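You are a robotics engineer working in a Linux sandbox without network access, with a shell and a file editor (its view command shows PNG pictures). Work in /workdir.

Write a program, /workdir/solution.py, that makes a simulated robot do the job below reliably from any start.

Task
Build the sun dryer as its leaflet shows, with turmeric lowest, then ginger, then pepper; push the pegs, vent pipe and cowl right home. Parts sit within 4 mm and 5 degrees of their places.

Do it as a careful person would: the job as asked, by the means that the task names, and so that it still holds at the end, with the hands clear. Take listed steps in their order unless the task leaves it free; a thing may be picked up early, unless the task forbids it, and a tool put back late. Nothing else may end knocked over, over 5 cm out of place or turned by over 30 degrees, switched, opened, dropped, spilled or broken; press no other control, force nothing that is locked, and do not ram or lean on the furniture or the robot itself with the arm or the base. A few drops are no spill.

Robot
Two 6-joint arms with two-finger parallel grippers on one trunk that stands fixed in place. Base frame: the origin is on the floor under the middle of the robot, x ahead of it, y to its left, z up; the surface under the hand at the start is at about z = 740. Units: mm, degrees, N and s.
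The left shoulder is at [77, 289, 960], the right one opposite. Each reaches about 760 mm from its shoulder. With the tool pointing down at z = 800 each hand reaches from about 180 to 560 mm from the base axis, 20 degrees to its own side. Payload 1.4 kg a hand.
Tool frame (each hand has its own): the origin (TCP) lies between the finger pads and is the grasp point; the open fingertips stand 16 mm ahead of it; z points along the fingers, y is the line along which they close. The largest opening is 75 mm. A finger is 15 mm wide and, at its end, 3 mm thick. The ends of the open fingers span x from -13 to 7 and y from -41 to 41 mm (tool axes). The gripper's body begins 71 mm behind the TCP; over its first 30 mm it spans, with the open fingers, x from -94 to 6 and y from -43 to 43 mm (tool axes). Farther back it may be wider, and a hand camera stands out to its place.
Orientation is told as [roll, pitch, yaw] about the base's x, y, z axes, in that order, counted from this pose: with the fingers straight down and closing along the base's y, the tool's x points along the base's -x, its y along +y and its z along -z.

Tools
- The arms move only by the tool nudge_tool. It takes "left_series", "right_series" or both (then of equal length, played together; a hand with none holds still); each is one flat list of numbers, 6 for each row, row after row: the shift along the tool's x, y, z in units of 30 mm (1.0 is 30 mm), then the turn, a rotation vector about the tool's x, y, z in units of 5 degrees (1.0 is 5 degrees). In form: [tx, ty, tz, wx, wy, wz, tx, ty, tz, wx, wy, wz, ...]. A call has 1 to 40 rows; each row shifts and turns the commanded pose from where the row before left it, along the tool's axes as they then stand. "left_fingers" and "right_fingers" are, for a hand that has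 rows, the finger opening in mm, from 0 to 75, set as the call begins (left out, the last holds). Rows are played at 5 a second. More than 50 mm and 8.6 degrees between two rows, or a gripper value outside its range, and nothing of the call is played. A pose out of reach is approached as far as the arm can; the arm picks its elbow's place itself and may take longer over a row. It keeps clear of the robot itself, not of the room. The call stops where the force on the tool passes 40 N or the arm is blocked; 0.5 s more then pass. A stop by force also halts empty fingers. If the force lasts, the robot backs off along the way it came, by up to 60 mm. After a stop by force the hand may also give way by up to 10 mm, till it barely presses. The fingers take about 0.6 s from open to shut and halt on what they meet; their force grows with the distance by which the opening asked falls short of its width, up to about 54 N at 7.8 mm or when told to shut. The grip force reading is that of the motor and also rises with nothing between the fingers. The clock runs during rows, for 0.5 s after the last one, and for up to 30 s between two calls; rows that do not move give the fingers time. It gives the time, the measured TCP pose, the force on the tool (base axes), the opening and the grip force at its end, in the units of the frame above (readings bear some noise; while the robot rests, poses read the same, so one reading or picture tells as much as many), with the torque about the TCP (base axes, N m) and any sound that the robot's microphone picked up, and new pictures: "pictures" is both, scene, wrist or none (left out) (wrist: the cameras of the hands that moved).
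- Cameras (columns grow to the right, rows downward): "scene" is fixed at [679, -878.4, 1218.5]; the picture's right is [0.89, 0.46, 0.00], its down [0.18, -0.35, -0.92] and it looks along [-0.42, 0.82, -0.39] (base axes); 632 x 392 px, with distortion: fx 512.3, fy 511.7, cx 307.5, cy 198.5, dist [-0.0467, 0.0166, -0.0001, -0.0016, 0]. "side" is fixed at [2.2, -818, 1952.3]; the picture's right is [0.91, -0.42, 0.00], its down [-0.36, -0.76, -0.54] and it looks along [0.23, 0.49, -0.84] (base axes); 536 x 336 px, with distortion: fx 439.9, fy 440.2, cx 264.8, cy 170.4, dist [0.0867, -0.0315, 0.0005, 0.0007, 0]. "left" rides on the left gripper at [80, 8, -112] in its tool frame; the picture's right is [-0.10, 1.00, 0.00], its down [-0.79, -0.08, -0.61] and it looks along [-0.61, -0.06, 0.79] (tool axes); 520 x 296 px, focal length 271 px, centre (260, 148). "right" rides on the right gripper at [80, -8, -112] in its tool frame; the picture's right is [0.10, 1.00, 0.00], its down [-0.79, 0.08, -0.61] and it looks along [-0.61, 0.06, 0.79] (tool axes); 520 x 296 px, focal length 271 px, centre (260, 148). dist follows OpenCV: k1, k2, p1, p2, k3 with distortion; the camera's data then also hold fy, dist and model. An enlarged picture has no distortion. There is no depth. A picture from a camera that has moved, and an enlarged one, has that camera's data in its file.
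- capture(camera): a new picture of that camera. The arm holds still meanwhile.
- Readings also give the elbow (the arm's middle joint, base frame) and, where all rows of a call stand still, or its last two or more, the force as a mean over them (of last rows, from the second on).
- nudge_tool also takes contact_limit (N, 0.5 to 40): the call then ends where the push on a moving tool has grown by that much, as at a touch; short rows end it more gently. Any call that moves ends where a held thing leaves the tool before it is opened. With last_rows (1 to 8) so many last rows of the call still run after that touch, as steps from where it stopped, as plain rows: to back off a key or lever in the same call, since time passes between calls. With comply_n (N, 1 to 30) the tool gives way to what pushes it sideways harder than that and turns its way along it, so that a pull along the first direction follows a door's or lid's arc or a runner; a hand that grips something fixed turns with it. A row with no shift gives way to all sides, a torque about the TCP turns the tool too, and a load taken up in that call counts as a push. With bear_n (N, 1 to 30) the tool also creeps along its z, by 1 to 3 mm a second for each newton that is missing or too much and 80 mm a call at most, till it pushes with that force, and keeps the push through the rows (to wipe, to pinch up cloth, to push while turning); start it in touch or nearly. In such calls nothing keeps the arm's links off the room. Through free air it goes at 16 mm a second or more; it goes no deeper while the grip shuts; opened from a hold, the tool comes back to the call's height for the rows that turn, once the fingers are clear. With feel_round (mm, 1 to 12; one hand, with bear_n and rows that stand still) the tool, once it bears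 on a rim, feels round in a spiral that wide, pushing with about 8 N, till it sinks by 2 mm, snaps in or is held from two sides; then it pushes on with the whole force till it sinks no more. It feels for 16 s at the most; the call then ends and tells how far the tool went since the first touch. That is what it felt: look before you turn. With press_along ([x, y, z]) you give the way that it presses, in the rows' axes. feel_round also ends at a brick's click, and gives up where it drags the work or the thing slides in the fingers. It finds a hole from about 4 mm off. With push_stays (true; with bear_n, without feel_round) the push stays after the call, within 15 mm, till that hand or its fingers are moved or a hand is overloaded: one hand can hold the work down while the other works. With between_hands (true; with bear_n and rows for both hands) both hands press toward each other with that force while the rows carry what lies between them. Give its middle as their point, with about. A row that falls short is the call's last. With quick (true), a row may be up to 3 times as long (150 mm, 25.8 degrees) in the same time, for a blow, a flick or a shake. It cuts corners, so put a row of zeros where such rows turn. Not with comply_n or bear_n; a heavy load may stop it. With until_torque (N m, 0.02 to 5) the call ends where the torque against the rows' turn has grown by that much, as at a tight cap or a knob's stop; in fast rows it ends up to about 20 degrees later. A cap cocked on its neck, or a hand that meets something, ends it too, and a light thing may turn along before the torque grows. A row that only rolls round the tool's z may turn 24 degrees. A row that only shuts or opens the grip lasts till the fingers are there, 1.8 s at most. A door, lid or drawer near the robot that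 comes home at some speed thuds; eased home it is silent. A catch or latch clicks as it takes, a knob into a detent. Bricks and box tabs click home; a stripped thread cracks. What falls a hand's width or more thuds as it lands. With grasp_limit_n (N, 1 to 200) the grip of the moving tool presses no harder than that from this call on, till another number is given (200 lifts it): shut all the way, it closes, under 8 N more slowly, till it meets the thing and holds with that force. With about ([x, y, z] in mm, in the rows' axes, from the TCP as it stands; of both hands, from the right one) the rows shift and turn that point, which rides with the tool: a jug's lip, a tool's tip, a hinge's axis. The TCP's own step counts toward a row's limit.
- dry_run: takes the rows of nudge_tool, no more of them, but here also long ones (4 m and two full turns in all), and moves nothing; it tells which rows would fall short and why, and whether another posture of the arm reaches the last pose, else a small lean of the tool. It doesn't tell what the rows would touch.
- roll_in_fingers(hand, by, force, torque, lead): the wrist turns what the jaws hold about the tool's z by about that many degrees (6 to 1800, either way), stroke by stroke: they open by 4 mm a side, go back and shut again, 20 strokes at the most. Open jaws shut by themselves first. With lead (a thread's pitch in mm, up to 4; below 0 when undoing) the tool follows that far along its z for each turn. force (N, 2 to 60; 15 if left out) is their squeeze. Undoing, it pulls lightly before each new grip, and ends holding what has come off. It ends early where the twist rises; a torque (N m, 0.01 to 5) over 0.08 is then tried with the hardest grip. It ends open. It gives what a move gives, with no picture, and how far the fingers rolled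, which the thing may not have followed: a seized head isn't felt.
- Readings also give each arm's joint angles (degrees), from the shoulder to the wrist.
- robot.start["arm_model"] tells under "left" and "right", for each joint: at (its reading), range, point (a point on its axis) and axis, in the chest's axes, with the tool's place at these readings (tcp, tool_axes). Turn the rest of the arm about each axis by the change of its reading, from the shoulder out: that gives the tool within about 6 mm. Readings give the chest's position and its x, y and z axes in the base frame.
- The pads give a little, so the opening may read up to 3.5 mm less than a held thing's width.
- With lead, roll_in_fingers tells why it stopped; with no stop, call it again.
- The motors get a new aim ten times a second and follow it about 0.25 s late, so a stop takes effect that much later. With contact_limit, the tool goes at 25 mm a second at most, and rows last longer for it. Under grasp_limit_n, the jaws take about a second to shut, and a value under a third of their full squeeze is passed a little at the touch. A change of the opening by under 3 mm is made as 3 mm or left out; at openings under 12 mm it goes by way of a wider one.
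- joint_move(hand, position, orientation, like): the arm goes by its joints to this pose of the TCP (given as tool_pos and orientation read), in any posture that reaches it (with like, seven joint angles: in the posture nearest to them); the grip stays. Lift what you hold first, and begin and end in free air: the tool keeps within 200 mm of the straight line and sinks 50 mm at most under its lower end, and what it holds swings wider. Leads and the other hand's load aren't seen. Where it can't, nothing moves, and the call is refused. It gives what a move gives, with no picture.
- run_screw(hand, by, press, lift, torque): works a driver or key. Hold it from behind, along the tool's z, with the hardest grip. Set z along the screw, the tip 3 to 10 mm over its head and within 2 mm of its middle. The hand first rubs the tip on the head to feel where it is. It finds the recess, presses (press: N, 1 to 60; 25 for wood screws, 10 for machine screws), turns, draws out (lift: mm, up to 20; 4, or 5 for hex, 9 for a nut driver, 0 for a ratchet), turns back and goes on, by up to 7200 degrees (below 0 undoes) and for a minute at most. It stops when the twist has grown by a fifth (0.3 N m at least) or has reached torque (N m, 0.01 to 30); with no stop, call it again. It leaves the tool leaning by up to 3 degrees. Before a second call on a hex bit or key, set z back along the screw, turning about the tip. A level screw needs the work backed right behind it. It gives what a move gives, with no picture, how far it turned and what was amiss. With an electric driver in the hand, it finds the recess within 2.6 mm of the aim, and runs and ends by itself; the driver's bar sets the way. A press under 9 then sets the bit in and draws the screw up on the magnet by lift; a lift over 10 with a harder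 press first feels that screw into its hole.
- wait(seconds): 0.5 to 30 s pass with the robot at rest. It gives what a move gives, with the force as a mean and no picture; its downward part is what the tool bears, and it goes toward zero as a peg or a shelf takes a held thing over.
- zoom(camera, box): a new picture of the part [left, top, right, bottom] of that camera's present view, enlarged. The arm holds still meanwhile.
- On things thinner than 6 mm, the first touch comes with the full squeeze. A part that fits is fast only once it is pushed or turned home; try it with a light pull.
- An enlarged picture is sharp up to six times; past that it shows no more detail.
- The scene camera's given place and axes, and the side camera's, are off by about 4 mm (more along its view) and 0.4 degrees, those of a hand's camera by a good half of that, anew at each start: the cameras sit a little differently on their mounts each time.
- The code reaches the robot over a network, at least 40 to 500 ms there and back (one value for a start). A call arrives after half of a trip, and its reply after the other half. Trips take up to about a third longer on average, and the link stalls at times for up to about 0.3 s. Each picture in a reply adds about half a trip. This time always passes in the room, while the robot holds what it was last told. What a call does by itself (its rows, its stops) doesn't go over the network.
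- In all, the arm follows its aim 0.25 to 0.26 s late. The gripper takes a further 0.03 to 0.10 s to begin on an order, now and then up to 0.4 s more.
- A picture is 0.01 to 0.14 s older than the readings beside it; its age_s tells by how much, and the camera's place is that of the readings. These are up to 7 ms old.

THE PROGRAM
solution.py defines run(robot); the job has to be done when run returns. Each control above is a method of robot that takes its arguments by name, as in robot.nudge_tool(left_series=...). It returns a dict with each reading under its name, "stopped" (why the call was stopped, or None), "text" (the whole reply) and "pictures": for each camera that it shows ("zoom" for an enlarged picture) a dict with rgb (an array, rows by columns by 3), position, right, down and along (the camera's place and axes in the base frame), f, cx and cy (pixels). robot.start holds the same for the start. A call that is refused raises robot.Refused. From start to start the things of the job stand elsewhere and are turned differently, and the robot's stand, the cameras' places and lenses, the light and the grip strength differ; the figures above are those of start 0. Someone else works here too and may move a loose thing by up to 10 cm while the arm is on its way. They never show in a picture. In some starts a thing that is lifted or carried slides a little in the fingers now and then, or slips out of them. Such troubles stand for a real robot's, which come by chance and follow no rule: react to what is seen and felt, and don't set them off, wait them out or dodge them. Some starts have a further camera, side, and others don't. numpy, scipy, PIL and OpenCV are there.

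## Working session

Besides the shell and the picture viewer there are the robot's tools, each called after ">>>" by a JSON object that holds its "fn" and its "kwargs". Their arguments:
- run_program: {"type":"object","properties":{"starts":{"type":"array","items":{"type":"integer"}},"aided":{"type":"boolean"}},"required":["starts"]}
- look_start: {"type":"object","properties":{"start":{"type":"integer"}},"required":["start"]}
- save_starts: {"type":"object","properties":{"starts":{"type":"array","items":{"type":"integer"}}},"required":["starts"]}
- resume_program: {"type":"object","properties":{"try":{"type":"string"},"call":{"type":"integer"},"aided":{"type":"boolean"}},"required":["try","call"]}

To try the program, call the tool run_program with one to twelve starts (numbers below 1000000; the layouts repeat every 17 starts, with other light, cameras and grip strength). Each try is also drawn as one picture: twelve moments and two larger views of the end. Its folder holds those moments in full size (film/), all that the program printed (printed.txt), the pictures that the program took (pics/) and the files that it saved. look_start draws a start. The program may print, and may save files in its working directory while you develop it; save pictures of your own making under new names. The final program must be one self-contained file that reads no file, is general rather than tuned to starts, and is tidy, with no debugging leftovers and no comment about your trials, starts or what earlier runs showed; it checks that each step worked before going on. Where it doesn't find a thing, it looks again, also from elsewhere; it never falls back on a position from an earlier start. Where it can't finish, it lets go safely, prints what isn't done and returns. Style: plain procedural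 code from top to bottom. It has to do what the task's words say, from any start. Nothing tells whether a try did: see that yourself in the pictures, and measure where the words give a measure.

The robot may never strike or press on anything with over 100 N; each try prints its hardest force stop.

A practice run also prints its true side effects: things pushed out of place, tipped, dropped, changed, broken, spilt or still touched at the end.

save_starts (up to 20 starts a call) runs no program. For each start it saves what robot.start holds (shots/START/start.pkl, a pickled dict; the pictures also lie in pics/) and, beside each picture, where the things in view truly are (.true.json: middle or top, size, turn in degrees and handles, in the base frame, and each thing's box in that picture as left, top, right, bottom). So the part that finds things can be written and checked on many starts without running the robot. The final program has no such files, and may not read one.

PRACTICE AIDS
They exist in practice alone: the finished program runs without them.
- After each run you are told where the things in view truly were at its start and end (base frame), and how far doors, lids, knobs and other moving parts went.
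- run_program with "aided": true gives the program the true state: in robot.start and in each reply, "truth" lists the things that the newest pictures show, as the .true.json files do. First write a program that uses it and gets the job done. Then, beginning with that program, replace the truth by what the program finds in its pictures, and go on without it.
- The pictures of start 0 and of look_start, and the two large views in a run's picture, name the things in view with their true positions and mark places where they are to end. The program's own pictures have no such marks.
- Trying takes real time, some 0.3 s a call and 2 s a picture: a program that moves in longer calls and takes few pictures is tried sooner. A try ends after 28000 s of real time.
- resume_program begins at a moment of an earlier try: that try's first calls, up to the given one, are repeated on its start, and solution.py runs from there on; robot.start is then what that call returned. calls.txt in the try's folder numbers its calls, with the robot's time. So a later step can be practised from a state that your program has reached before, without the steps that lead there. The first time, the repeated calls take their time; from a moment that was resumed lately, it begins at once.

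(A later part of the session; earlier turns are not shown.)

```bash
cd /workdir && cat src/40_vision.py src/45_looking.py
```

```text
# ---------------------------------------------------------------- fitting models to pictures

LIGHT_AND_HUE = np.array([[0.33, 0.34, 0.33], [1.0, 0.0, -1.0]], np.float32).T
HAND_MODELS = {}


def make_picture(camera, data):
    """A picture without distortion, with the state of the arms when it was taken."""
    rgb = np.ascontiguousarray(data['rgb'])
    if 'dist' in data:
        K = np.array([[data['f'], 0, data['cx'] - 0.5], [0, data['fy'], data['cy'] - 0.5], [0, 0, 1]])
        square = K.copy()
        square[1, 1] = data['f']
        rgb = cv2.undistort(rgb, K, np.asarray(data['dist'], float), None, square)
    return dict(camera=camera, eye='eye ' + camera, rgb=rgb, f=data['f'], cx=data['cx'], cy=data['cy'],
                size=rgb.shape[1::-1], state=dict(W['state']))


def layer(picture, key):
    """Filtered versions of a picture; only those of the last one used are kept."""
    if W.get('layers', {}).get('of') is not picture:
        smooth = cv2.GaussianBlur(picture['rgb'].astype(np.float32), (0, 0), 0.6)
        W['layers'] = {'of': picture, 'smooth': smooth, 'log': np.log(smooth + 20)}
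    layers = W['layers']
    if key not in layers:
        blurred = cv2.GaussianBlur(layers['log'] @ LIGHT_AND_HUE, (0, 0), key)
        slopes = np.dstack([cv2.Sobel(blurred, -1, 1, 0), cv2.Sobel(blurred, -1, 0, 1)]) * (key + 0.4) * 0.31
        layers[key] = slopes
    return layers[key]


def sample(image, uv, method=cv2.INTER_LINEAR, border=cv2.BORDER_CONSTANT):
    uv = uv.astype(np.float32)
    return cv2.remap(image, uv[..., 0], uv[..., 1], method, borderMode=border)


def project(lens, points):
    return points[..., :2] / np.maximum(points[..., 2:], 1) * lens['f'] + (lens['cx'] - 0.5, lens['cy'] - 0.5)


def rays_through(lens, uv):
    return np.column_stack([(uv - (lens['cx'] - 0.5, lens['cy'] - 0.5)) / lens['f'], np.ones(len(uv))])


def within(lens, uv, margin):
    return (uv > margin).all(-1) & (uv < np.subtract(lens['size'], margin + 1)).all(-1)


def cast(solids, rays, shrink=0.0, faces=True):
    """Depth, material and normal where rays from the origin meet a list of (model, pose)."""
    depth, material, normal = np.full(len(rays), np.inf), np.zeros(len(rays), int), np.zeros((len(rays), 3))
    unit = rays / np.linalg.norm(rays, axis=1)[:, None]
    for model, T in solids:
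        middle = apply(T, model['middle'])[0]
        near = np.flatnonzero(middle @ middle - np.maximum(unit @ middle, 0) ** 2 < model['radius'] ** 2)
        if not len(near):
            continue
        normals = model['planes'][:, :3] @ T[:3, :3].T
        heights = (normals @ T[:3, 3] - model['planes'][:, 3] - shrink).astype(np.float32)
        slopes = rays[near].astype(np.float32) @ normals.T.astype(np.float32) + np.float32(1e-12)
        cuts = heights / slopes
        entries = np.where(slopes < 0, cuts, -np.inf)
        entry = np.maximum.reduceat(entries, model['first'], 1)
        entry[(entry > np.minimum.reduceat(np.where(slopes > 0, cuts, np.inf), model['first'], 1)) | (entry <= 0)] = np.inf
        solid, hit = entry.argmin(1), entry.min(1)
        first = hit < depth[near]
        depth[near[first]] = hit[first]
        if faces:
            material[near[first]] = model['materials'][solid[first]]
            normal[near[first]] = normals[np.where(model['owner'] == solid[first, None], entries[first], -np.inf).argmax(1)]
    return depth, material, normal


def stage(camera, leave_out=()):
    """All that may hide something from a camera, in the camera's frame."""
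    to_camera = inv(pose('eye ' + camera))
    solids = [(model_of(name), to_camera @ pose(name)) for name in W['things'] if name not in leave_out]
    solids.append((SLAB_MODEL, to_camera))
    balls = []
    for hand in HANDS:
        gap = round(W['state'][hand]['gap'])
        if gap not in HAND_MODELS:
            HAND_MODELS[gap] = hand_model(gap)
        solids.append((HAND_MODELS[gap], to_camera @ pose(hand)))
        if hand != camera:
            centres, radii = arm_balls(hand, true_joints(hand))
            balls.append(np.column_stack([apply(to_camera, centres), radii]))
    return dict(solids=solids, balls=np.vstack(balls), up=to_camera[:3, 2], to_camera=to_camera)


def behind_balls(points, balls):
    distance = np.linalg.norm(points, axis=1)
    along = np.clip(points @ balls[:, :3].T / distance[:, None], 0, distance[:, None])
    return ((balls[:, :3] ** 2).sum(1) - 2 * along * (points @ balls[:, :3].T) / distance[:, None] + along ** 2
            < balls[:, 3] ** 2).any(1)


def in_sight(points, solids, balls):
    depth = cast(solids, points / points[:, 2:], 0.04, False)[0]
    return (depth > points[:, 2] - 0.02) & ~behind_balls(points, balls)


def subset(samples, keep):
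    return {key: values[keep] for key, values in samples.items()}


def edge_samples(lens, model, T, scene, count=450):
    """Points along those edges of a model that should show, with the step in colour expected across them."""
    corners = apply(T, model['corners'])
    edges = model['edges'][(corners[model['edges'], 2] > 15).all(1)]
    a, b = project(lens, corners[edges[:, 0]]), project(lens, corners[edges[:, 1]])
    length = np.linalg.norm(b - a, axis=1)
    pitch = np.clip(np.minimum(length, 500).sum() / count / 3, 2.5, 9)
    number = np.where(length > 1, np.clip(np.round(length / pitch), 1, 150), 0).astype(int)
    edge = np.repeat(np.arange(len(edges)), number)
    part = ((np.arange(len(edge)) - np.repeat(np.cumsum(number) - number, number) + 0.5) / number[edge])[:, None]
    points = model['corners'][edges[edge, 0]] * (1 - part) + model['corners'][edges[edge, 1]] * part
    direction = (b - a)[edge] / length[edge, None]
    samples = dict(point=points, uv=project(lens, apply(T, points)), normal=direction[:, ::-1] * (-1, 1),
                   weight=np.minimum(length[edge] / number[edge] / min(pitch, 4), 1))
    samples = subset(samples, within(lens, samples['uv'], 3))
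    solids = scene['solids'] + [(model, T)]
    samples = subset(samples, in_sight(apply(T, samples['point']), solids, scene['balls']))
    sides = []
    for offset in (-0.8, 0.8):
        rays = rays_through(lens, samples['uv'] + offset * samples['normal'])
        depth, material, normal = cast(solids, rays)
        normal[np.isinf(depth)] = scene['up']
        light = 0.55 + 0.45 * np.maximum(normal @ scene['up'], -0.2)
        sides.append((rays * np.minimum(depth, 1e4)[:, None], material, normal, LOG_COLOURS[material] + np.log(light)[:, None]))
    (point0, material0, normal0, colour0), (point1, material1, normal1, colour1) = sides
    samples['step'] = colour1 - colour0
    gap = np.abs(((point1 - point0) * normal0).sum(1))
    samples['worth'] = samples['weight'] * np.clip(np.linalg.norm(samples['step'], axis=1), 0.1, 0.6) / 0.6
    return subset(samples, (material0 != material1) | ((normal0 * normal1).sum(1) < 0.9) | (gap > 4))


def sample_slopes(lens, samples, T):
    """How far each sample moves across its edge (px) for a twist of the model."""
    points, normal = apply(T, samples['point']), samples['normal']
    g = lens['f'] / points[:, 2:] * np.column_stack([normal, -(normal * points[:, :2]).sum(1) / points[:, 2]]) @ T[:3, :3]
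    return np.hstack([g, np.cross(samples['point'], g)])


def nearby_edges(picture, samples, reach):
    """For each sample, the offsets of the picture's edges across it and how well each suits the expected step."""
    offsets = np.arange(-reach - 1, reach + 1.01, 0.5)
    across = samples['uv'][:, None] + offsets[:, None] * samples['normal'][:, None]
    along = (samples['normal'][:, ::-1] * (1, -1))[:, None]
    colours = sum(sample(layer(picture, 'smooth'), across + k * along, cv2.INTER_CUBIC, cv2.BORDER_REPLICATE)
                  for k in (-1.3, 0, 1.3)) / 3
    steps = colours[:, 2:] - colours[:, :-2]
    size = np.linalg.norm(steps, axis=2)
    before, here, after = size[:, :-2], size[:, 1:-1], size[:, 2:]
    place = offsets[2:-2] + 0.25 * (before - after) / np.minimum(before - 2 * here + after, -1e-6)
    steps = (steps / (colours[:, 1:-1] + 20))[:, 1:-1]
    strength, expected = np.linalg.norm(steps, axis=2), np.linalg.norm(samples['step'], axis=1)[:, None]
    likeness = (steps * samples['step'][:, None]).sum(2) / (strength * expected + 1e-6)
    sure = np.clip(expected / 0.5, 0, 1)
    suits = strength ** 2 / (strength ** 2 + (0.03 + 0.06 * sure) ** 2) * (1 - 0.85 * sure * (1 - np.clip(0.3 + likeness, 0, 1)))
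    suits *= (here > before) & (here >= after)
    best = np.argsort(-suits, 1)[:, :4]
    return np.take_along_axis(place, best, 1), np.take_along_axis(suits, best, 1)


def agreement(picture, samples, poses, blur):
    """How well the picture's slopes, blurred, agree with the samples, for each of many poses."""
    slopes = sample(layer(picture, blur), project(picture, apply(poses, samples['point'])))
    expected = samples['step'] @ LIGHT_AND_HUE
    expected /= np.linalg.norm(expected, axis=1)[:, None] + 0.1
    expected = np.hstack([expected * samples['normal'][:, :1], expected * samples['normal'][:, 1:]]).astype(np.float32)
    return np.tanh(np.einsum('hnc,nc->hn', slopes, expected) / 0.3) @ samples['worth'] / samples['worth'].sum()


def search_poses(picture, samples, T, cov):
    """A few poses within the covariance that suit the picture, found from coarse to fine."""
    samples = subset(samples, RNG.permutation(len(samples['uv']))[:200])
    J = sample_slopes(picture, samples, T)
    metric, info = J.T @ J / len(J), np.linalg.inv(cov)
    width = np.sqrt(np.trace(metric @ cov))
    tries = RNG.standard_normal((int(np.clip(60 * width, 300, 1500)), 6)) @ np.linalg.cholesky(cov).T
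    tries[0] = 0
    for blur in [b for b in (8, 8, 5, 5, 3, 3, 2, 2, 1.2, 1.2) if b < max(0.6 * width, 1.3)]:
        score = agreement(picture, samples, T @ from_twist(tries), blur) - 0.004 * ((tries @ info) * tries).sum(1)
        tries, best = tries[np.argsort(-score)[:200]], []
        while len(tries) and len(best) < 15:
            best.append(tries[0])
            tries = tries[(((tries - best[-1]) @ metric) * (tries - best[-1])).sum(1) > blur ** 2 / 2]
        best = np.array(best)
        steps = RNG.standard_normal((300, 6)) @ np.linalg.cholesky(np.linalg.inv(info + 4 * metric / blur ** 2)).T
        tries = np.vstack([best, best[(len(best) * RNG.random(300) ** 2).astype(int)] + steps])
    return T @ from_twist(best[:2])


def refine(picture, samples, T, expected, cov, widths):
    """Moves a pose until its edges lie on the picture's. Gives the pose, the share that matches and the normal equations."""
    samples = dict(samples, uv=project(picture, apply(T, samples['point'])))
    place, suits = nearby_edges(picture, samples, int(2 * widths[0] + 1))
    J, prior, x = sample_slopes(picture, samples, T), np.linalg.inv(cov), np.zeros(6)
    home = prior @ to_twist(inv(T) @ expected)
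    for width in widths:
        share = suits * np.exp(-0.5 * ((place - (J @ x)[:, None]) / width) ** 2)
        total = share.sum(1)
        weight = samples['weight'] * total / (total + 0.15) / max(width, 1.0) ** 2
        info, pull = (J.T * weight) @ J, J.T @ (weight * (share * place).sum(1) / (total + 1e-12))
        x = np.linalg.solve(info + prior, pull + home)
    match = np.minimum(share.max(1) / 0.5, 1) @ samples['worth'] / samples['worth'].sum()
    return dict(pose=T @ from_twist(x), match=match, info=info, pull=pull - info @ x, worth=samples['worth'].sum())


def fit_model(picture, model, T, cov, scene, least=12):
    """The best fit of a model near a pose in the camera, or None where too little of it shows."""
    samples = edge_samples(picture, model, T, scene)
    if samples['worth'].sum() < least:
        return None
    J = sample_slopes(picture, samples, T)
    width = np.sqrt(np.trace(J.T @ J @ cov) / len(J))
    starts = [T] + (list(search_poses(picture, samples, T, cov)) if width > 1.5 else [])
    fits = [refine(picture, samples, start, T, cov, (1.6, 1.4, 1.2, 1.0, 0.9, 0.8)) for start in starts]
    fit = max(fits, key=lambda f: f['match'])
    if np.abs(J @ to_twist(inv(T) @ fit['pose'])).max() > 2.5:
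        samples = edge_samples(picture, model, fit['pose'], scene)
        if samples['worth'].sum() < least:
            return None
    return dict(refine(picture, samples, fit['pose'], T, cov, (1.0, 0.8, 0.7, 0.7, 0.7)), width=width)


def fit_thing(picture, name, least=12):
    T, G = relative(name, picture['eye'])
    cov = G @ W['P'] @ G.T + without_spin(name, spread(0.25, 0.05))
    return fit_model(picture, model_of(name), T, cov, stage(picture['camera'], [name]), least)


def accept(picture, name, fit):
    """Hands a fit to the filter, allowing for the errors of the model itself."""
    T = fit['pose']
    sight = T[:3, :3].T @ T[:3, 3]
    floor = spread(0.15, 0.07)
    floor[:3, :3] += np.outer(sight, sight) * (0.15 / model_of(name)['radius']) ** 2
    fuse(name, picture['eye'], T, fit['info'], fit['pull'], floor)
# ---------------------------------------------------------------- looking

GOOD_MATCH = 0.62


def outline(name):
    corners = model_of(name)['corners']
    return apply(pose(name), box(*np.column_stack([corners.min(0), corners.max(0)]).ravel()))


def snapshot(camera, points=None):
    """A new picture; with points in the world, enlarged to the part that shows them. None if they are out of view."""
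    lens = W['cameras'][camera]
    size = np.array(lens['size'], float)
    if points is not None:
        uv = project(lens, apply(inv(pose('eye ' + camera)), points))
        low, high = np.clip(uv.min(0) - 6, 0, size), np.clip(uv.max(0) + 6, 0, size)
        if (high - low).min() < 10:
            return None
        part = size * max(((high - low) / size).max(), 1 / 6)
        if part[0] < 0.85 * size[0]:
            corner = np.clip((low + high - part) / 2, 0, size - part)
            reply = control('zoom', camera=camera, box=np.round(np.r_[corner, corner + part]).astype(int).tolist())
            return make_picture(camera, reply['pictures']['zoom'])
    return make_picture(camera, control('capture', camera=camera)['pictures'][camera])


def study(picture, names):
    """Fits things to a picture, the best known first. Gives the match of each that should show."""
    matches = {}
    note_picture(picture, names)  # DEV
    for name in sorted(names, key=lambda name: doubt(name, picture['eye'])) if picture else ():
        fit = fit_thing(picture, name)
        if fit:
            matches[name] = fit['match']
            note_fit(picture, name, fit)  # DEV
            if fit['match'] > GOOD_MATCH:
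                accept(picture, name, fit)
    return matches


def study_together(pictures, name, spreads):
    """Fits one thing to several pictures. It tries each picture first, and each added covariance, till all fit well."""
    before, results = (W['x'], W['P']), []
    for (k, cov), first in itertools.product(enumerate(spreads), range(len(pictures))):
        W['x'], W['P'] = before[0].copy(), before[1].copy()
        loosen(name, cov)
        matches = [m for picture in pictures[first:] + pictures[:first] for m in study(picture, [name]).values()]
        results.append((np.sum(matches) - 0.06 * k, matches, W['x'], W['P']))
        if min(matches, default=1) > 0.75:
            break
    _, matches, W['x'], W['P'] = max(results, key=lambda result: result[0], default=(0, [], *before))
    return matches


def share_seen(camera, points, leave_out):
    scene = stage(camera, leave_out)
    points = apply(scene['to_camera'], points)
    shown = (points[:, 2] > 20) & within(W['cameras'][camera], project(W['cameras'][camera], points), 5)
    return in_sight(points[shown], scene['solids'], scene['balls']).sum() / len(points)


def find_view(hand, points, leave_out, distances):
    """Joint angles from which a hand's camera sees many of the points, or None."""
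    eye, count, state = W['nodes']['eye ' + hand]['pose'], 600, W['state'][hand]
    T = (turn('z', RNG.uniform(0, 360, count)) @ turn('y', RNG.uniform(0, 70, count))
         @ turn('z', RNG.uniform(0, 360, count)) @ DOWN @ eye)
    distance = RNG.uniform(*distances, count)
    T[:, :3, 3] = points.mean(0) - distance[:, None] * (T[:, :3, :3] @ (0, -0.26, 0.97))
    q = joints_for(hand, T @ inv(eye))
    usable = (joint_room(hand, q) > 4) & (clearance(hand, q, gripper_balls(state['gap']), obstacles(hand)) > 28)
    effort = distance / 1500 + np.linalg.norm((q - true_joints(hand)) * JOINT_WEIGHTS, axis=1) / 1500
    errors, scores = true_joints(hand) - state['q'], {}
    for k in np.flatnonzero(usable)[:25]:
        W['state'][hand] = dict(q=q[k] - errors, play=0.0, gap=state['gap'])
        scores[k] = share_seen(hand, points, leave_out) - effort[k]
    W['state'][hand] = state
    return q[max(scores, key=scores.get)] if scores else None
```

```bash
cd /workdir && cat src/50_finding.py src/60_plan.py
```

```text
# ---------------------------------------------------------------- finding things on the bench

MAP_CORNER, MAP_SIZE = np.array([130.0, -660.0]), np.array([690, 1320])  # the part of the bench that is searched
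FAIR_MATCH, SURE_MATCH = 0.55, 0.72
# How materials look against the bare bench (lightness, red over blue, red over green, roughness), and the spread.
SHADES = {'table': ((-0.03, 0, 0, 0.03), (0.2, 0.06, 0.04, 0.25)), 'paper': ((0, 0.05, 0.04, 0), (0.35, 0.08, 0.05, 1)),
          'slate': ((-0.62, -0.04, 0.01, 0), (0.25, 0.06, 0.04, 1)), 'black': ((-1, 0, 0.02, 0), (0.35, 0.09, 0.05, 1)),
          'pine': ((-0.25, 0.36, 0.15, 0), (0.55, 0.12, 0.05, 1)), 'teak': ((-0.55, 0.56, 0.31, 0), (0.45, 0.18, 0.08, 1)),
          'peg': ((-0.62, 0.18, 0.18, 0), (0.3, 0.12, 0.09, 1)), 'metal': ((-0.1, -0.01, 0.01, 0.22), (0.45, 0.06, 0.04, 0.1))}
SPICES = {'turmeric': (-0.38, 0.45, 0.27), 'ginger': (-0.26, 0.2, 0.07), 'pepper': (-0.64, 0.02, 0)}


def revisit(picture):
    """Puts the arms' states back to what they were for a picture."""
    for hand in HANDS:
        set_state(hand, picture['state'][hand])


def open_pixels(picture, leave_out):
    """Where a picture shows the map's part of the bench and nothing that is known, and those points of the bench."""
    revisit(picture)
    scene, small = stage(picture['camera'], leave_out), np.array(picture['size']) // 4
    rays = rays_through(picture, (np.indices(small).T.reshape(-1, 2) + 0.5) * picture['size'] / small - 0.5)
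    eye = inv(scene['to_camera'])
    points = rays * ((eye[2, 3] - TABLE) / np.maximum(-rays @ eye[2, :3], 1e-3))[:, None]
    hidden = np.isfinite(cast(scene['solids'], rays, 0, False)[0]) | behind_balls(points, scene['balls'])
    shown = cv2.erode((~hidden & (rays @ eye[2, :3] < -0.1)).reshape(small[::-1]).astype(np.uint8), np.ones((3, 3)))
    return shown > 0, apply(eye, points).reshape(*small[::-1], 3)


def shades(picture, shown, points):
    """Each pixel's colour against that of the bare bench, whose shading is fitted as a smooth surface."""
    colours = layer(picture, 'log') @ np.array([[0.33, 1, 1], [0.34, 0, -1], [0.33, -1, 0]], np.float32)
    small = cv2.resize(colours, shown.shape[::-1], interpolation=cv2.INTER_AREA)
    u, v = np.meshgrid(np.linspace(-1, 1, shown.shape[1]), np.linspace(-1, 1, shown.shape[0]))
    terms = np.dstack([np.ones_like(u), u, v, u * u, u * v, v * v])
    bench = shown & (np.abs(points[..., 0] - 410) < 220) & (np.abs(points[..., 1]) < 560)
    if bench.sum() < 100:
        return None
    values, basis = small[bench], terms[bench]
    pale = values[values[:, 0] - values[:, 1] >= np.median(values[:, 0] - values[:, 1])]
    fit = np.outer(np.eye(6)[0], np.median(pale, 0))
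    for _ in range(4):
        weights = np.exp(-0.5 * (((values - basis @ fit) / (0.12, 0.04, 0.03)) ** 2).sum(1))
        fit = np.linalg.solve((basis.T * weights) @ basis + np.diag([1e-6] + [3] * 5), (basis.T * weights) @ values)
    colours -= cv2.resize((terms @ fit).astype(np.float32), picture['size'])
    light = colours[..., 0]
    roughness = np.sqrt(np.maximum(cv2.blur(light ** 2, (7, 7)) - cv2.blur(light, (7, 7)) ** 2, 0))
    return np.dstack([colours, np.minimum(roughness, 0.3)])


def bench_views(pictures, leave_out=()):
    """For each picture, how much its pixels look like each material, where it counts, and its camera's matrix."""
    views = []
    for picture in pictures:
        shown, points = open_pixels(picture, leave_out)
        if picture.get('shades') is None:
            picture['shades'] = shades(picture, shown, points)
        if picture['shades'] is not None:
            K = np.array([[picture['f'], 0, picture['cx'] - 0.5], [0, picture['f'], picture['cy'] - 0.5], [0, 0, 1]])
            views.append(dict(shades=picture['shades'], matrix=K @ inv(pose(picture['eye']))[:3],
                              shown=cv2.resize(shown.astype(np.float32), picture['size'])))
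    return views


def material_map(views, material, height, cell, unseen=0.1):
    """How much each cell of the bench's map looks like a material at a height, from 0 to 1, in the views that show it."""
    mean, deviation = np.array(SHADES[material], np.float32)
    rows, columns = (MAP_SIZE // cell).tolist()
    cells = np.array([[0, cell, MAP_CORNER[0]], [cell, 0, MAP_CORNER[1]], [0, 0, TABLE + height], [0, 0, 1]])
    total = np.zeros((rows, columns, 2), np.float32) + np.float32((0.5 * unseen, 0.5))
    for view in views:
        if material not in view:
            likeness = np.exp(-0.5 * np.square((view['shades'] - mean) / deviation) @ np.ones(4, np.float32))
            view[material] = np.dstack([likeness * view['shown'], view['shown']])
        total += cv2.warpPerspective(view[material], view['matrix'] @ cells, (columns, rows),
                                     flags=cv2.INTER_LINEAR | cv2.WARP_INVERSE_MAP)
    return total[..., 0] / total[..., 1]


def stencils(model, rest, cell):
    """What a resting thing shows from above, with the bench around it: for each material, a mask for each height."""
    side = 3 * (2 * int((np.linalg.norm(apply(rest, model['corners'])[:, :2], axis=1).max() + 12) / cell) + 3)
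    points = (np.indices((side, side)).reshape(2, -1).T - (side - 1) / 2) * cell / 3
    depth, material, _ = cast([(model, shift(z=5000) @ turn('x', 180) @ rest)],
                              np.column_stack([points * (1, -1) / 5000, np.ones(len(points))]))
    bare = np.isinf(depth)
    level = np.round((5000 - np.minimum(depth, 5000)) / (4 * cell)) * 4 * cell
    away = cv2.distanceTransform(bare.reshape(side, side).astype(np.uint8), cv2.DIST_L2, 3).ravel() * cell / 3
    areas = {name: (away > 2) & (away < 12) if name == 'table' else material == MATERIALS.index(name) for name in SHADES}
    return {name: {height: np.float32((area & (level == height)).reshape(side // 3, 3, -1, 3).sum((1, 3)) / area.sum())
                   for height in np.unique(level[area])} for name, area in areas.items() if area.sum() > 0.02 * (~bare).sum()}


def candidates(views, kind, rest, count):
    """The poses on the bench where the views' colours best suit a thing, with their scores."""
    model = MODELS[kind]
    cell, step = (6, 6) if model['radius'] > 100 else (3, 6) if model['radius'] > 50 else (2, 15)
    layers = [[(material_map(views, material, height, cell), mask) for height, mask in masks.items()]
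              for material, masks in stencils(model, rest, cell).items()]
    side, best, yaws = len(layers[0][0][1]), np.zeros(MAP_SIZE // cell), np.zeros(MAP_SIZE // cell)
    for yaw in range(0, (1, 360, 180)[model['turns']] if abs(rest[2, 2]) > 0.99 else 360, step):
        spin = cv2.getRotationMatrix2D(((side - 1) / 2,) * 2, yaw, 1)
        shares = [sum(cv2.filter2D(image, -1, cv2.warpAffine(mask, spin, (side, side))) for image, mask in parts) for parts in layers]
        score = np.prod(shares, 0)
        yaws[score > best] = yaw
        best = np.maximum(best, score)
    found = []
    for _ in range(count):
        at = np.unravel_index(best.argmax(), best.shape)
        found.append((shift(*(MAP_CORNER + cell * np.array(at)), TABLE) @ turn('z', yaws[at]) @ rest, best[at] ** (1 / len(layers))))
        cv2.circle(best, (int(at[1]), int(at[0])), int(12 / cell) + 3, 0, -1)
    return found


def study_stored(pictures, name):
    """Fits a thing to earlier pictures in turn. Gives its mean match, counted down where few of them show it."""
    matches = []
    for picture in pictures:
        revisit(picture)
        matches += study(picture, [name]).values()
    return np.sum(sorted(matches)[-3:]) / (min(len(matches), 3) + 0.25)


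def by_sight(pictures, name):
    """The pictures that show a thing, those with the most of it first."""
    worths = []
    for picture in pictures:
        revisit(picture)
        samples = edge_samples(picture, model_of(name), relative(name, picture['eye'])[0], stage(picture['camera'], [name]), 100)
        worths.append(samples['weight'].sum())
    return [pictures[k] for k in np.argsort(worths)[::-1] if worths[k] > 4]


def find(name, pictures, rests):
    """Searches stored pictures for a thing in the given rest poses. Tells whether it was found."""
    now, kind = dict(state=dict(W['state'])), KIND[name]
    put(name, None, np.eye(4), np.eye(6))
    views, before, results = bench_views(pictures), (W['x'], W['P']), []
    for T, _ in sorted([found for rest in rests for found in candidates(views, kind, rest, 6)], key=lambda found: -found[1]):
        W['x'], W['P'] = before[0].copy(), before[1].copy()
        put(name, None, T, level_spread(name, T, 3 + model_of(name)['radius'] / 12, 6))
        shown = by_sight(pictures, name)
        results.append((study_stored(shown[:4], name), W['x'], W['P'], W['nodes'][name], shown[4:]))
        log('   candidate', name, T[:2, 3], heading(T), results[-1][0])  # DEV
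        if results[-1][0] > SURE_MATCH:
            break
    match, W['x'], W['P'], W['nodes'][name], others = max(results, key=lambda result: result[0])
    if match > FAIR_MATCH:
        study_stored(others, name)
        W['things'].append(name)
    else:
        W['x'], W['P'] = before
    revisit(now)
    return match > FAIR_MATCH


def name_trays(pictures, names):
    """Tells trays that have just been found apart by the colour of their contents."""
    now, colours = dict(state=dict(W['state'])), {name: [np.zeros(4)] for name in names}
    inside = np.array([(x, y, 5.0) for x in range(-45, 46, 6) for y in range(-27, 28, 6)])
    for picture, name in itertools.product([picture for picture in pictures if picture.get('shades') is not None], names):
        revisit(picture)
        scene, points = stage(picture['camera'], [name]), apply(relative(name, picture['eye'])[0], inside)
        uv = project(picture, points)
        shown = within(picture, uv, 2) & (points[:, 2] > 20) & in_sight(points, scene['solids'], scene['balls'])
        colours[name] += list(sample(picture['shades'], uv[None])[0, shown])
    revisit(now)
    log('   trays', {name: np.mean(colours[name], 0) for name in names})  # DEV
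    order = min(itertools.permutations(names), key=lambda order: sum(
        np.square((np.mean(colours[seen], 0)[:3] - SPICES[name]) * (1, 2, 3)).sum() for name, seen in zip(names, order)))
    W['nodes'].update(zip(names, [W['nodes'][seen] for seen in order]))


def note_bench(pictures):
    """Notes the outline of the bare bench, and boxes around what stands on it and is no part of the job."""
    now, views = dict(state=dict(W['state'])), bench_views(pictures)
    revisit(now)
    bare = cv2.erode(np.uint8(material_map(views, 'table', 0, 3) > 0.6), np.ones((5, 5)))
    corners = cv2.convexHull(cv2.findNonZero(bare))
    W['bench'] = ConvexHull(MAP_CORNER + 3 * corners[:, 0, ::-1]).equations
    strange, W['unseen'] = cv2.erode(cv2.fillConvexPoly(np.zeros_like(bare), corners, 1), np.ones((21, 21)), borderValue=0), []
    for low, high in ((0, 35), (45, 120)):
        strange = cv2.morphologyEx(strange & (material_map(views, 'table', low, 3, 1.0) < 0.45), cv2.MORPH_OPEN, np.ones((4, 4)))
        for column, row, columns, rows, _ in cv2.connectedComponentsWithStats(strange)[2][1:]:
            (x0, y0), (x1, y1) = MAP_CORNER + 3 * np.array([(row - 1, column - 1), (row + rows, column + columns)])
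            W['unseen'].append((x0, x1, y0, y1, 0, TABLE + high, 0))
# ---------------------------------------------------------------- clearance

SLAB = (-90, 157, -425, 425, 783, 850)  # the shelf that the arms stand on
SLAB_MODEL = make_model([('robot', box(*SLAB))], [SLAB])
ROOM = [SLAB + (0,), (-200, 1000, -1500, 1500, 0, TABLE, 0), (850, 1000, -1500, 1500, 0, 2000, 0)]
ARM_BALLS = ((0, [(0, 0, -70, 50), (10, 0, -10, 55)]),
             (1, [(0, 0, z, 38) for z in (60, 110, 160, 210)] + [(0, 0, 264, 52)]),
             (2, [(x, 0, 60, 38) for x in (30, 75, 120, 165, 205)] + [(245, 0, 60, 46)]),
             (3, [(35, 0, 40, 40), (74, 0, 40, 44)]),
             (5, [(-44, 0, -170, 38), (-44, 0, -135, 34), (-44, 0, -105, 36), (-76, 0, -100, 20), (86, 0, -122, 27)]
              + [(x, 0, -123, 15) for x in (-5, 13, 31, 49, 67)]))
PARK = np.array([-35.0, -10, 85, 70, 90, 0])
TRAVEL_ROOM = 16.0
JOINT_WEIGHTS = np.array([1, 1, 1, 0.6, 0.5, 0.35])


def arm_balls(hand, q):
    """Centres and radii of the balls that stand for an arm, down to its gripper's body."""
    frames = link_frames(hand, q, pose('mount ' + hand))
    centres = [apply(frames[link], np.array(balls)[:, :3]) for link, balls in ARM_BALLS]
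    return np.concatenate(centres, -2), np.array([ball[3] for _, balls in ARM_BALLS for ball in balls], float)


def gripper_balls(gap):
    """Balls (x, y, z, radius) that stand for the fingers and their guide, in the tool's frame."""
    balls = [(-60, 13, -52, 13), (-83, 13, -60, 12)]
    for z in (14.5, 10, 4, -3, -11, -20, -31, -47):
        front, radius = np.interp(z, (-37, 16), (-45, -5)), np.interp(z, (-59, -37, 16), (27, 20, 3)) / 2
        balls += [(x, radius, z, radius) for x in np.linspace(front + radius, 7 - radius, 3)]
    balls = np.array(balls) + (0, gap / 2, 0, 0)
    guide = [(x, y, -76, 19) for x in (-80, -56, -32, -8) for y in (12, 34 + gap / 4)]
    balls = np.vstack([balls, guide])
    return np.vstack([balls, balls * (1, -1, 1, 1)])


def load_balls(name, T):
    """Small balls over the outline of a thing that has the pose T."""
    points = []
    for limits in model_of(name)['boxes']:
        low, high, inset = limits[0:6:2] + 3, limits[1:6:2] - 3, 0.2 * limits[6] * np.array([1, 1, 0])
        points += itertools.product(*[np.linspace(a, b, int(np.ceil(max(b - a - 5, 0) / 26)) + 1)
                                      for a, b in zip(low + inset, high - inset)])
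    return np.column_stack([apply(T, points), np.full(len(points), 3.0)])


def thing_boxes(name, T):
    return [(T, limits, 0.0) for limits in model_of(name)['boxes']]


def obstacles(hand, leave_out=(), other_arm=True):
    """What a hand must keep clear of, as (frame, limits, padding)."""
    found = [(np.eye(4), np.array(limits, float), 0.0) for limits in ROOM + W['unseen']]
    for name in W['things']:
        if name not in leave_out:
            found += thing_boxes(name, pose(name))
    other = OTHER[hand]
    q = true_joints(other) if other_arm else PARK
    centres, radii = arm_balls(other, q)
    found += [(shift(*centre), np.zeros(7), radius + 15) for centre, radius in zip(centres, radii)]
    tool = link_frames(other, q, pose('mount ' + other))[5]
    return found + [(tool, np.array([-90, 5, -55, 55, -90, 10, 0.0]), 15.0)]


def gaps_to(centres, radii, boxes):
    """For each set of balls (N, K, 3), the least distance to the boxes, up to 40 mm."""
    least = np.full(len(centres), 40.0)
    if not len(centres):
        return least
    centres = centres.astype(np.float32)
    low, high = centres.min(0) - radii[:, None] - 40, centres.max(0) + radii[:, None] + 40
    for T, limits, padding in boxes:
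        half = (limits[1:6:2] - limits[0:6:2]) / 2
        middle, extent = apply(T, limits[0:6:2] + half)[0], np.abs(T[:3, :3]) @ half + padding
        near = ((low < middle + extent) & (high > middle - extent)).all(1)
        if near.any():
            beyond = np.abs((centres[:, near] - middle.astype(np.float32)) @ T[:3, :3].astype(np.float32))
            beyond = np.maximum(beyond - (half - limits[6] * np.array([1, 1, 0])).astype(np.float32), 0)
            across = np.maximum(np.hypot(beyond[..., 0], beyond[..., 1]) - limits[6], 0)
            least = np.minimum(least, (np.hypot(across, beyond[..., 2]) - radii[near]).min(1) - padding)
    return least


def joints_for(hand, T):
    return solve_joints(hand, T, pose('mount ' + hand))


def tool_at(hand, q):
    return link_frames(hand, q, pose('mount ' + hand))[5]


def joint_room(hand, q):
    """Degrees to the nearest joint limit; negative out of reach."""
    both = np.stack([q, q - W['x'][W['arms'][hand]][:6]])
    return np.nan_to_num(np.minimum(both - JOINT_MIN, JOINT_MAX - both).min(-1).min(0), nan=-99)


def clearance(hand, q, balls, boxes, least_room=0):
    """Least distance (mm) of an arm, with the given balls on its tool, from the boxes and from itself; -99 out of reach."""
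    result = np.full(len(q), -99.0)
    reached = np.flatnonzero(joint_room(hand, q) > least_room)
    for part in np.array_split(reached, len(reached) // 400 + 1):
        arm, radii = arm_balls(hand, q[part])
        centres = np.concatenate([arm, apply(tool_at(hand, q[part]), balls[:, :3])], 1)
        radii = np.r_[radii + 3, balls[:, 3]]
        outer = np.r_[19, np.arange(25, len(radii), 5)]
        own = np.linalg.norm(centres[:, outer, None] - arm[:, None, :12], axis=-1) - radii[outer, None] - radii[:12]
        result[part] = np.minimum(gaps_to(centres[:, 2:], radii[2:], boxes), own.min((1, 2), initial=40))
    return result


# ---------------------------------------------------------------- paths

def leg_is_free(hand, a, b, ends, balls, boxes, upright):
    """Whether the straight way in joint space is clear; near the path's ends less room is asked for."""
    q = np.linspace(a, b, int(np.linalg.norm((b - a) * JOINT_WEIGHTS) / 1.2) + 3)
    tool = tool_at(hand, q)
    if upright is not None and (tool[:, 2, :3] @ upright).min() < np.cos(np.radians(9)):
        return False
    need = np.min([room - 0.7 + 0.12 * np.linalg.norm(tool[:, :3, 3] - at, axis=1) for at, room in ends], 0)
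    most = min(TRAVEL_ROOM, 4 + 0.06 * np.linalg.norm(ends[0][0] - ends[1][0]))
    return (clearance(hand, q, balls, boxes, -20) > np.minimum(need, most)).all()


def sample_stops(hand, start, goal, upright, count, wide):
    """Joint angles for possible stops on the way: above and behind both ends, and scattered between them."""
    ends = tool_at(hand, np.array([start, goal]))
    raised = (shift(z=np.array([15, 30, 50, 75, 100, 130, 160.0]))[:, None] @ ends).reshape(-1, 4, 4)
    backed = (ends @ shift(z=-np.array([20, 40, 70.0]))[:, None]).reshape(-1, 4, 4)
    T = tool_at(hand, start + (goal - start) * np.clip(RNG.uniform(-0.4, 1.4, (count, 1)), 0, 1))
    size = wide * RNG.uniform(0.2, 1, (count, 1))
    if upright is None:
        lean = RNG.normal(0, 0.3, (count, 3)) * size
    else:
        lean = np.cross(T[:, :3, :3] @ upright, (0, 0, 1))
    T[:, :3, :3] = (turn('z', RNG.normal(0, 25, count) * size[:, 0])[:, :3, :3] @ Rotation.from_rotvec(lean).as_matrix()
                    @ T[:, :3, :3])
    T[:, :3, 3] += np.column_stack([RNG.normal(0, 70, (count, 2)), RNG.uniform(-20, 220, count)]) * size
    return joints_for(hand, np.concatenate([raised, backed, T]))


def find_path(hand, start, goal, balls, boxes, upright=None):
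    """Joint angles of the stops of a clear way, or None. upright is a tool direction that has to stay up."""
    rooms = clearance(hand, np.array([start, goal]), balls, boxes, -20)
    if joint_room(hand, goal) < -1 or rooms[1] < -3:
        return None
    ends = list(zip(tool_at(hand, np.array([start, goal]))[:, :3, 3], rooms))
    if leg_is_free(hand, start, goal, ends, balls, boxes, upright):
        return [start, goal]
    for count, wide in ((120, 1.0), (300, 1.0), (400, 1.6)):
        stops = sample_stops(hand, start, goal, upright, count, wide)
        room = clearance(hand, stops, balls, boxes)
        keep = (room > TRAVEL_ROOM + 6) | ((np.arange(len(stops)) < 20) & (room > rooms.min() - 1))
        stops = np.vstack([start, goal, stops[keep & (joint_room(hand, stops) > 1)][:130]])
        lengths = np.linalg.norm((stops[:, None] - stops) * JOINT_WEIGHTS, axis=2) + 12
        lengths[0, 1] = lengths[1, 0] = np.inf
        free, failures = set(), np.zeros(len(stops))
        for _ in range(120):
            total, before = dijkstra(lengths + 3 * (failures[:, None] + failures), indices=1, return_predecessors=True)
            if np.isinf(total[0]):
                break
            route = [0]
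            while route[-1] != 1:
                route.append(before[route[-1]])
            for a, b in zip(route, route[1:]):
                if (a, b) not in free and not leg_is_free(hand, stops[a], stops[b], ends, balls, boxes, upright):
                    lengths[a, b] = lengths[b, a] = np.inf
                    failures[[a, b]] += 1
                    break
                free.add((a, b))
            else:
                return list(stops[route])
    return None


# ---------------------------------------------------------------- grasps

def grasp_table(points, across, tilts, width, play, bite=10):
    """Tool poses on a thing: the fingers close along its axis `across`, lean about it and reach `bite` past a point.

    Each point comes with a cost; play is the room beside each open finger."""
    poses, costs = [], []
    for (x, y, z, cost), tilt, flip in itertools.product(points, tilts, (0, 180)):
        poses.append(shift(x, y, z) @ turn('z', 90 * (across == 'x')) @ turn('y', tilt) @ turn('z', flip) @ DOWN
                     @ shift(z=bite - 16))
        costs.append(cost + abs(tilt) / 30)
    return dict(poses=np.array(poses), costs=np.array(costs), widths=np.full(len(poses), width),
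                openings=np.full(len(poses), width + 2 * play))


def join_grasps(*tables):
    return {key: np.concatenate([table[key] for table in tables]) for key in tables[0]}


SPINS = turn('z', np.arange(0, 360, 15.0))
PANEL_GRASPS = grasp_table([(x, 0, 124 - depth, abs(x) / 10 + cost) for x in (-54, -36, -18, 0, 18, 36, 54)
                            for depth, cost in ((26, 0), (16, 1.5), (8, 3), (4, 5), (0, 8))], 'y', range(-84, 85, 6), 6, 4)
GRASPS = {
    'side': join_grasps(
        grasp_table([(0, y, z, abs(y) / 8 + (z - 122) / 6) for y in (-8, 0, 8) for z in (122, 134, 146)]
                    + [(0, -40, 113, 8), (0, 40, 113, 8)], 'x', range(-90, 91, 5), 16, 7),
        grasp_table([(0, 0, 140, 8), (0, 0, 146, 10)], 'y', range(-65, 66, 5), 36, 7, 6)),
    'back': PANEL_GRASPS, 'pane': PANEL_GRASPS,
    'tray': grasp_table([(x, -45.7, z, abs(x) / 15 + (z - 12) / 2) for x in range(-48, 49, 12) for z in (12, 14)],
                        'y', range(-48, 49, 6), 6.6, 4, 4),
    'roof': grasp_table([(0, 0, z, z - 20) for z in (20, 22, 24)], 'y', range(0, 46, 5), 38, 7, 6),
    'peg': grasp_table([(x, 0, z, z + (-10 - x) / 3) for x in (-10, -13) for z in (0, 1.5, 3)],
                       'y', range(-60, 61, 5), 14, 6, 4.5),
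    'pipe': grasp_table([(0, 0, z, abs(z - 40) / 4) for z in (34, 40, 45)], 'y', range(0, 91, 5), 29.2, 7, 7),
    'cowl': grasp_table([(0, 0, 17, 0)], 'y', range(0, 66, 5), 48, 7, 8)}
GRASPS['roof'] = join_grasps(*[dict(GRASPS['roof'], poses=spin @ GRASPS['roof']['poses']) for spin in SPINS[:12]])
ALIKE = {'side': np.eye(4)[None], 'back': SPINS[::12], 'pane': SPINS[::12], 'tray': SPINS[::12], 'roof': SPINS[::12],
         'peg': turn('x', np.arange(0, 360, 90.0)), 'pipe': SPINS, 'cowl': SPINS}  # turns that leave a part as it was
```

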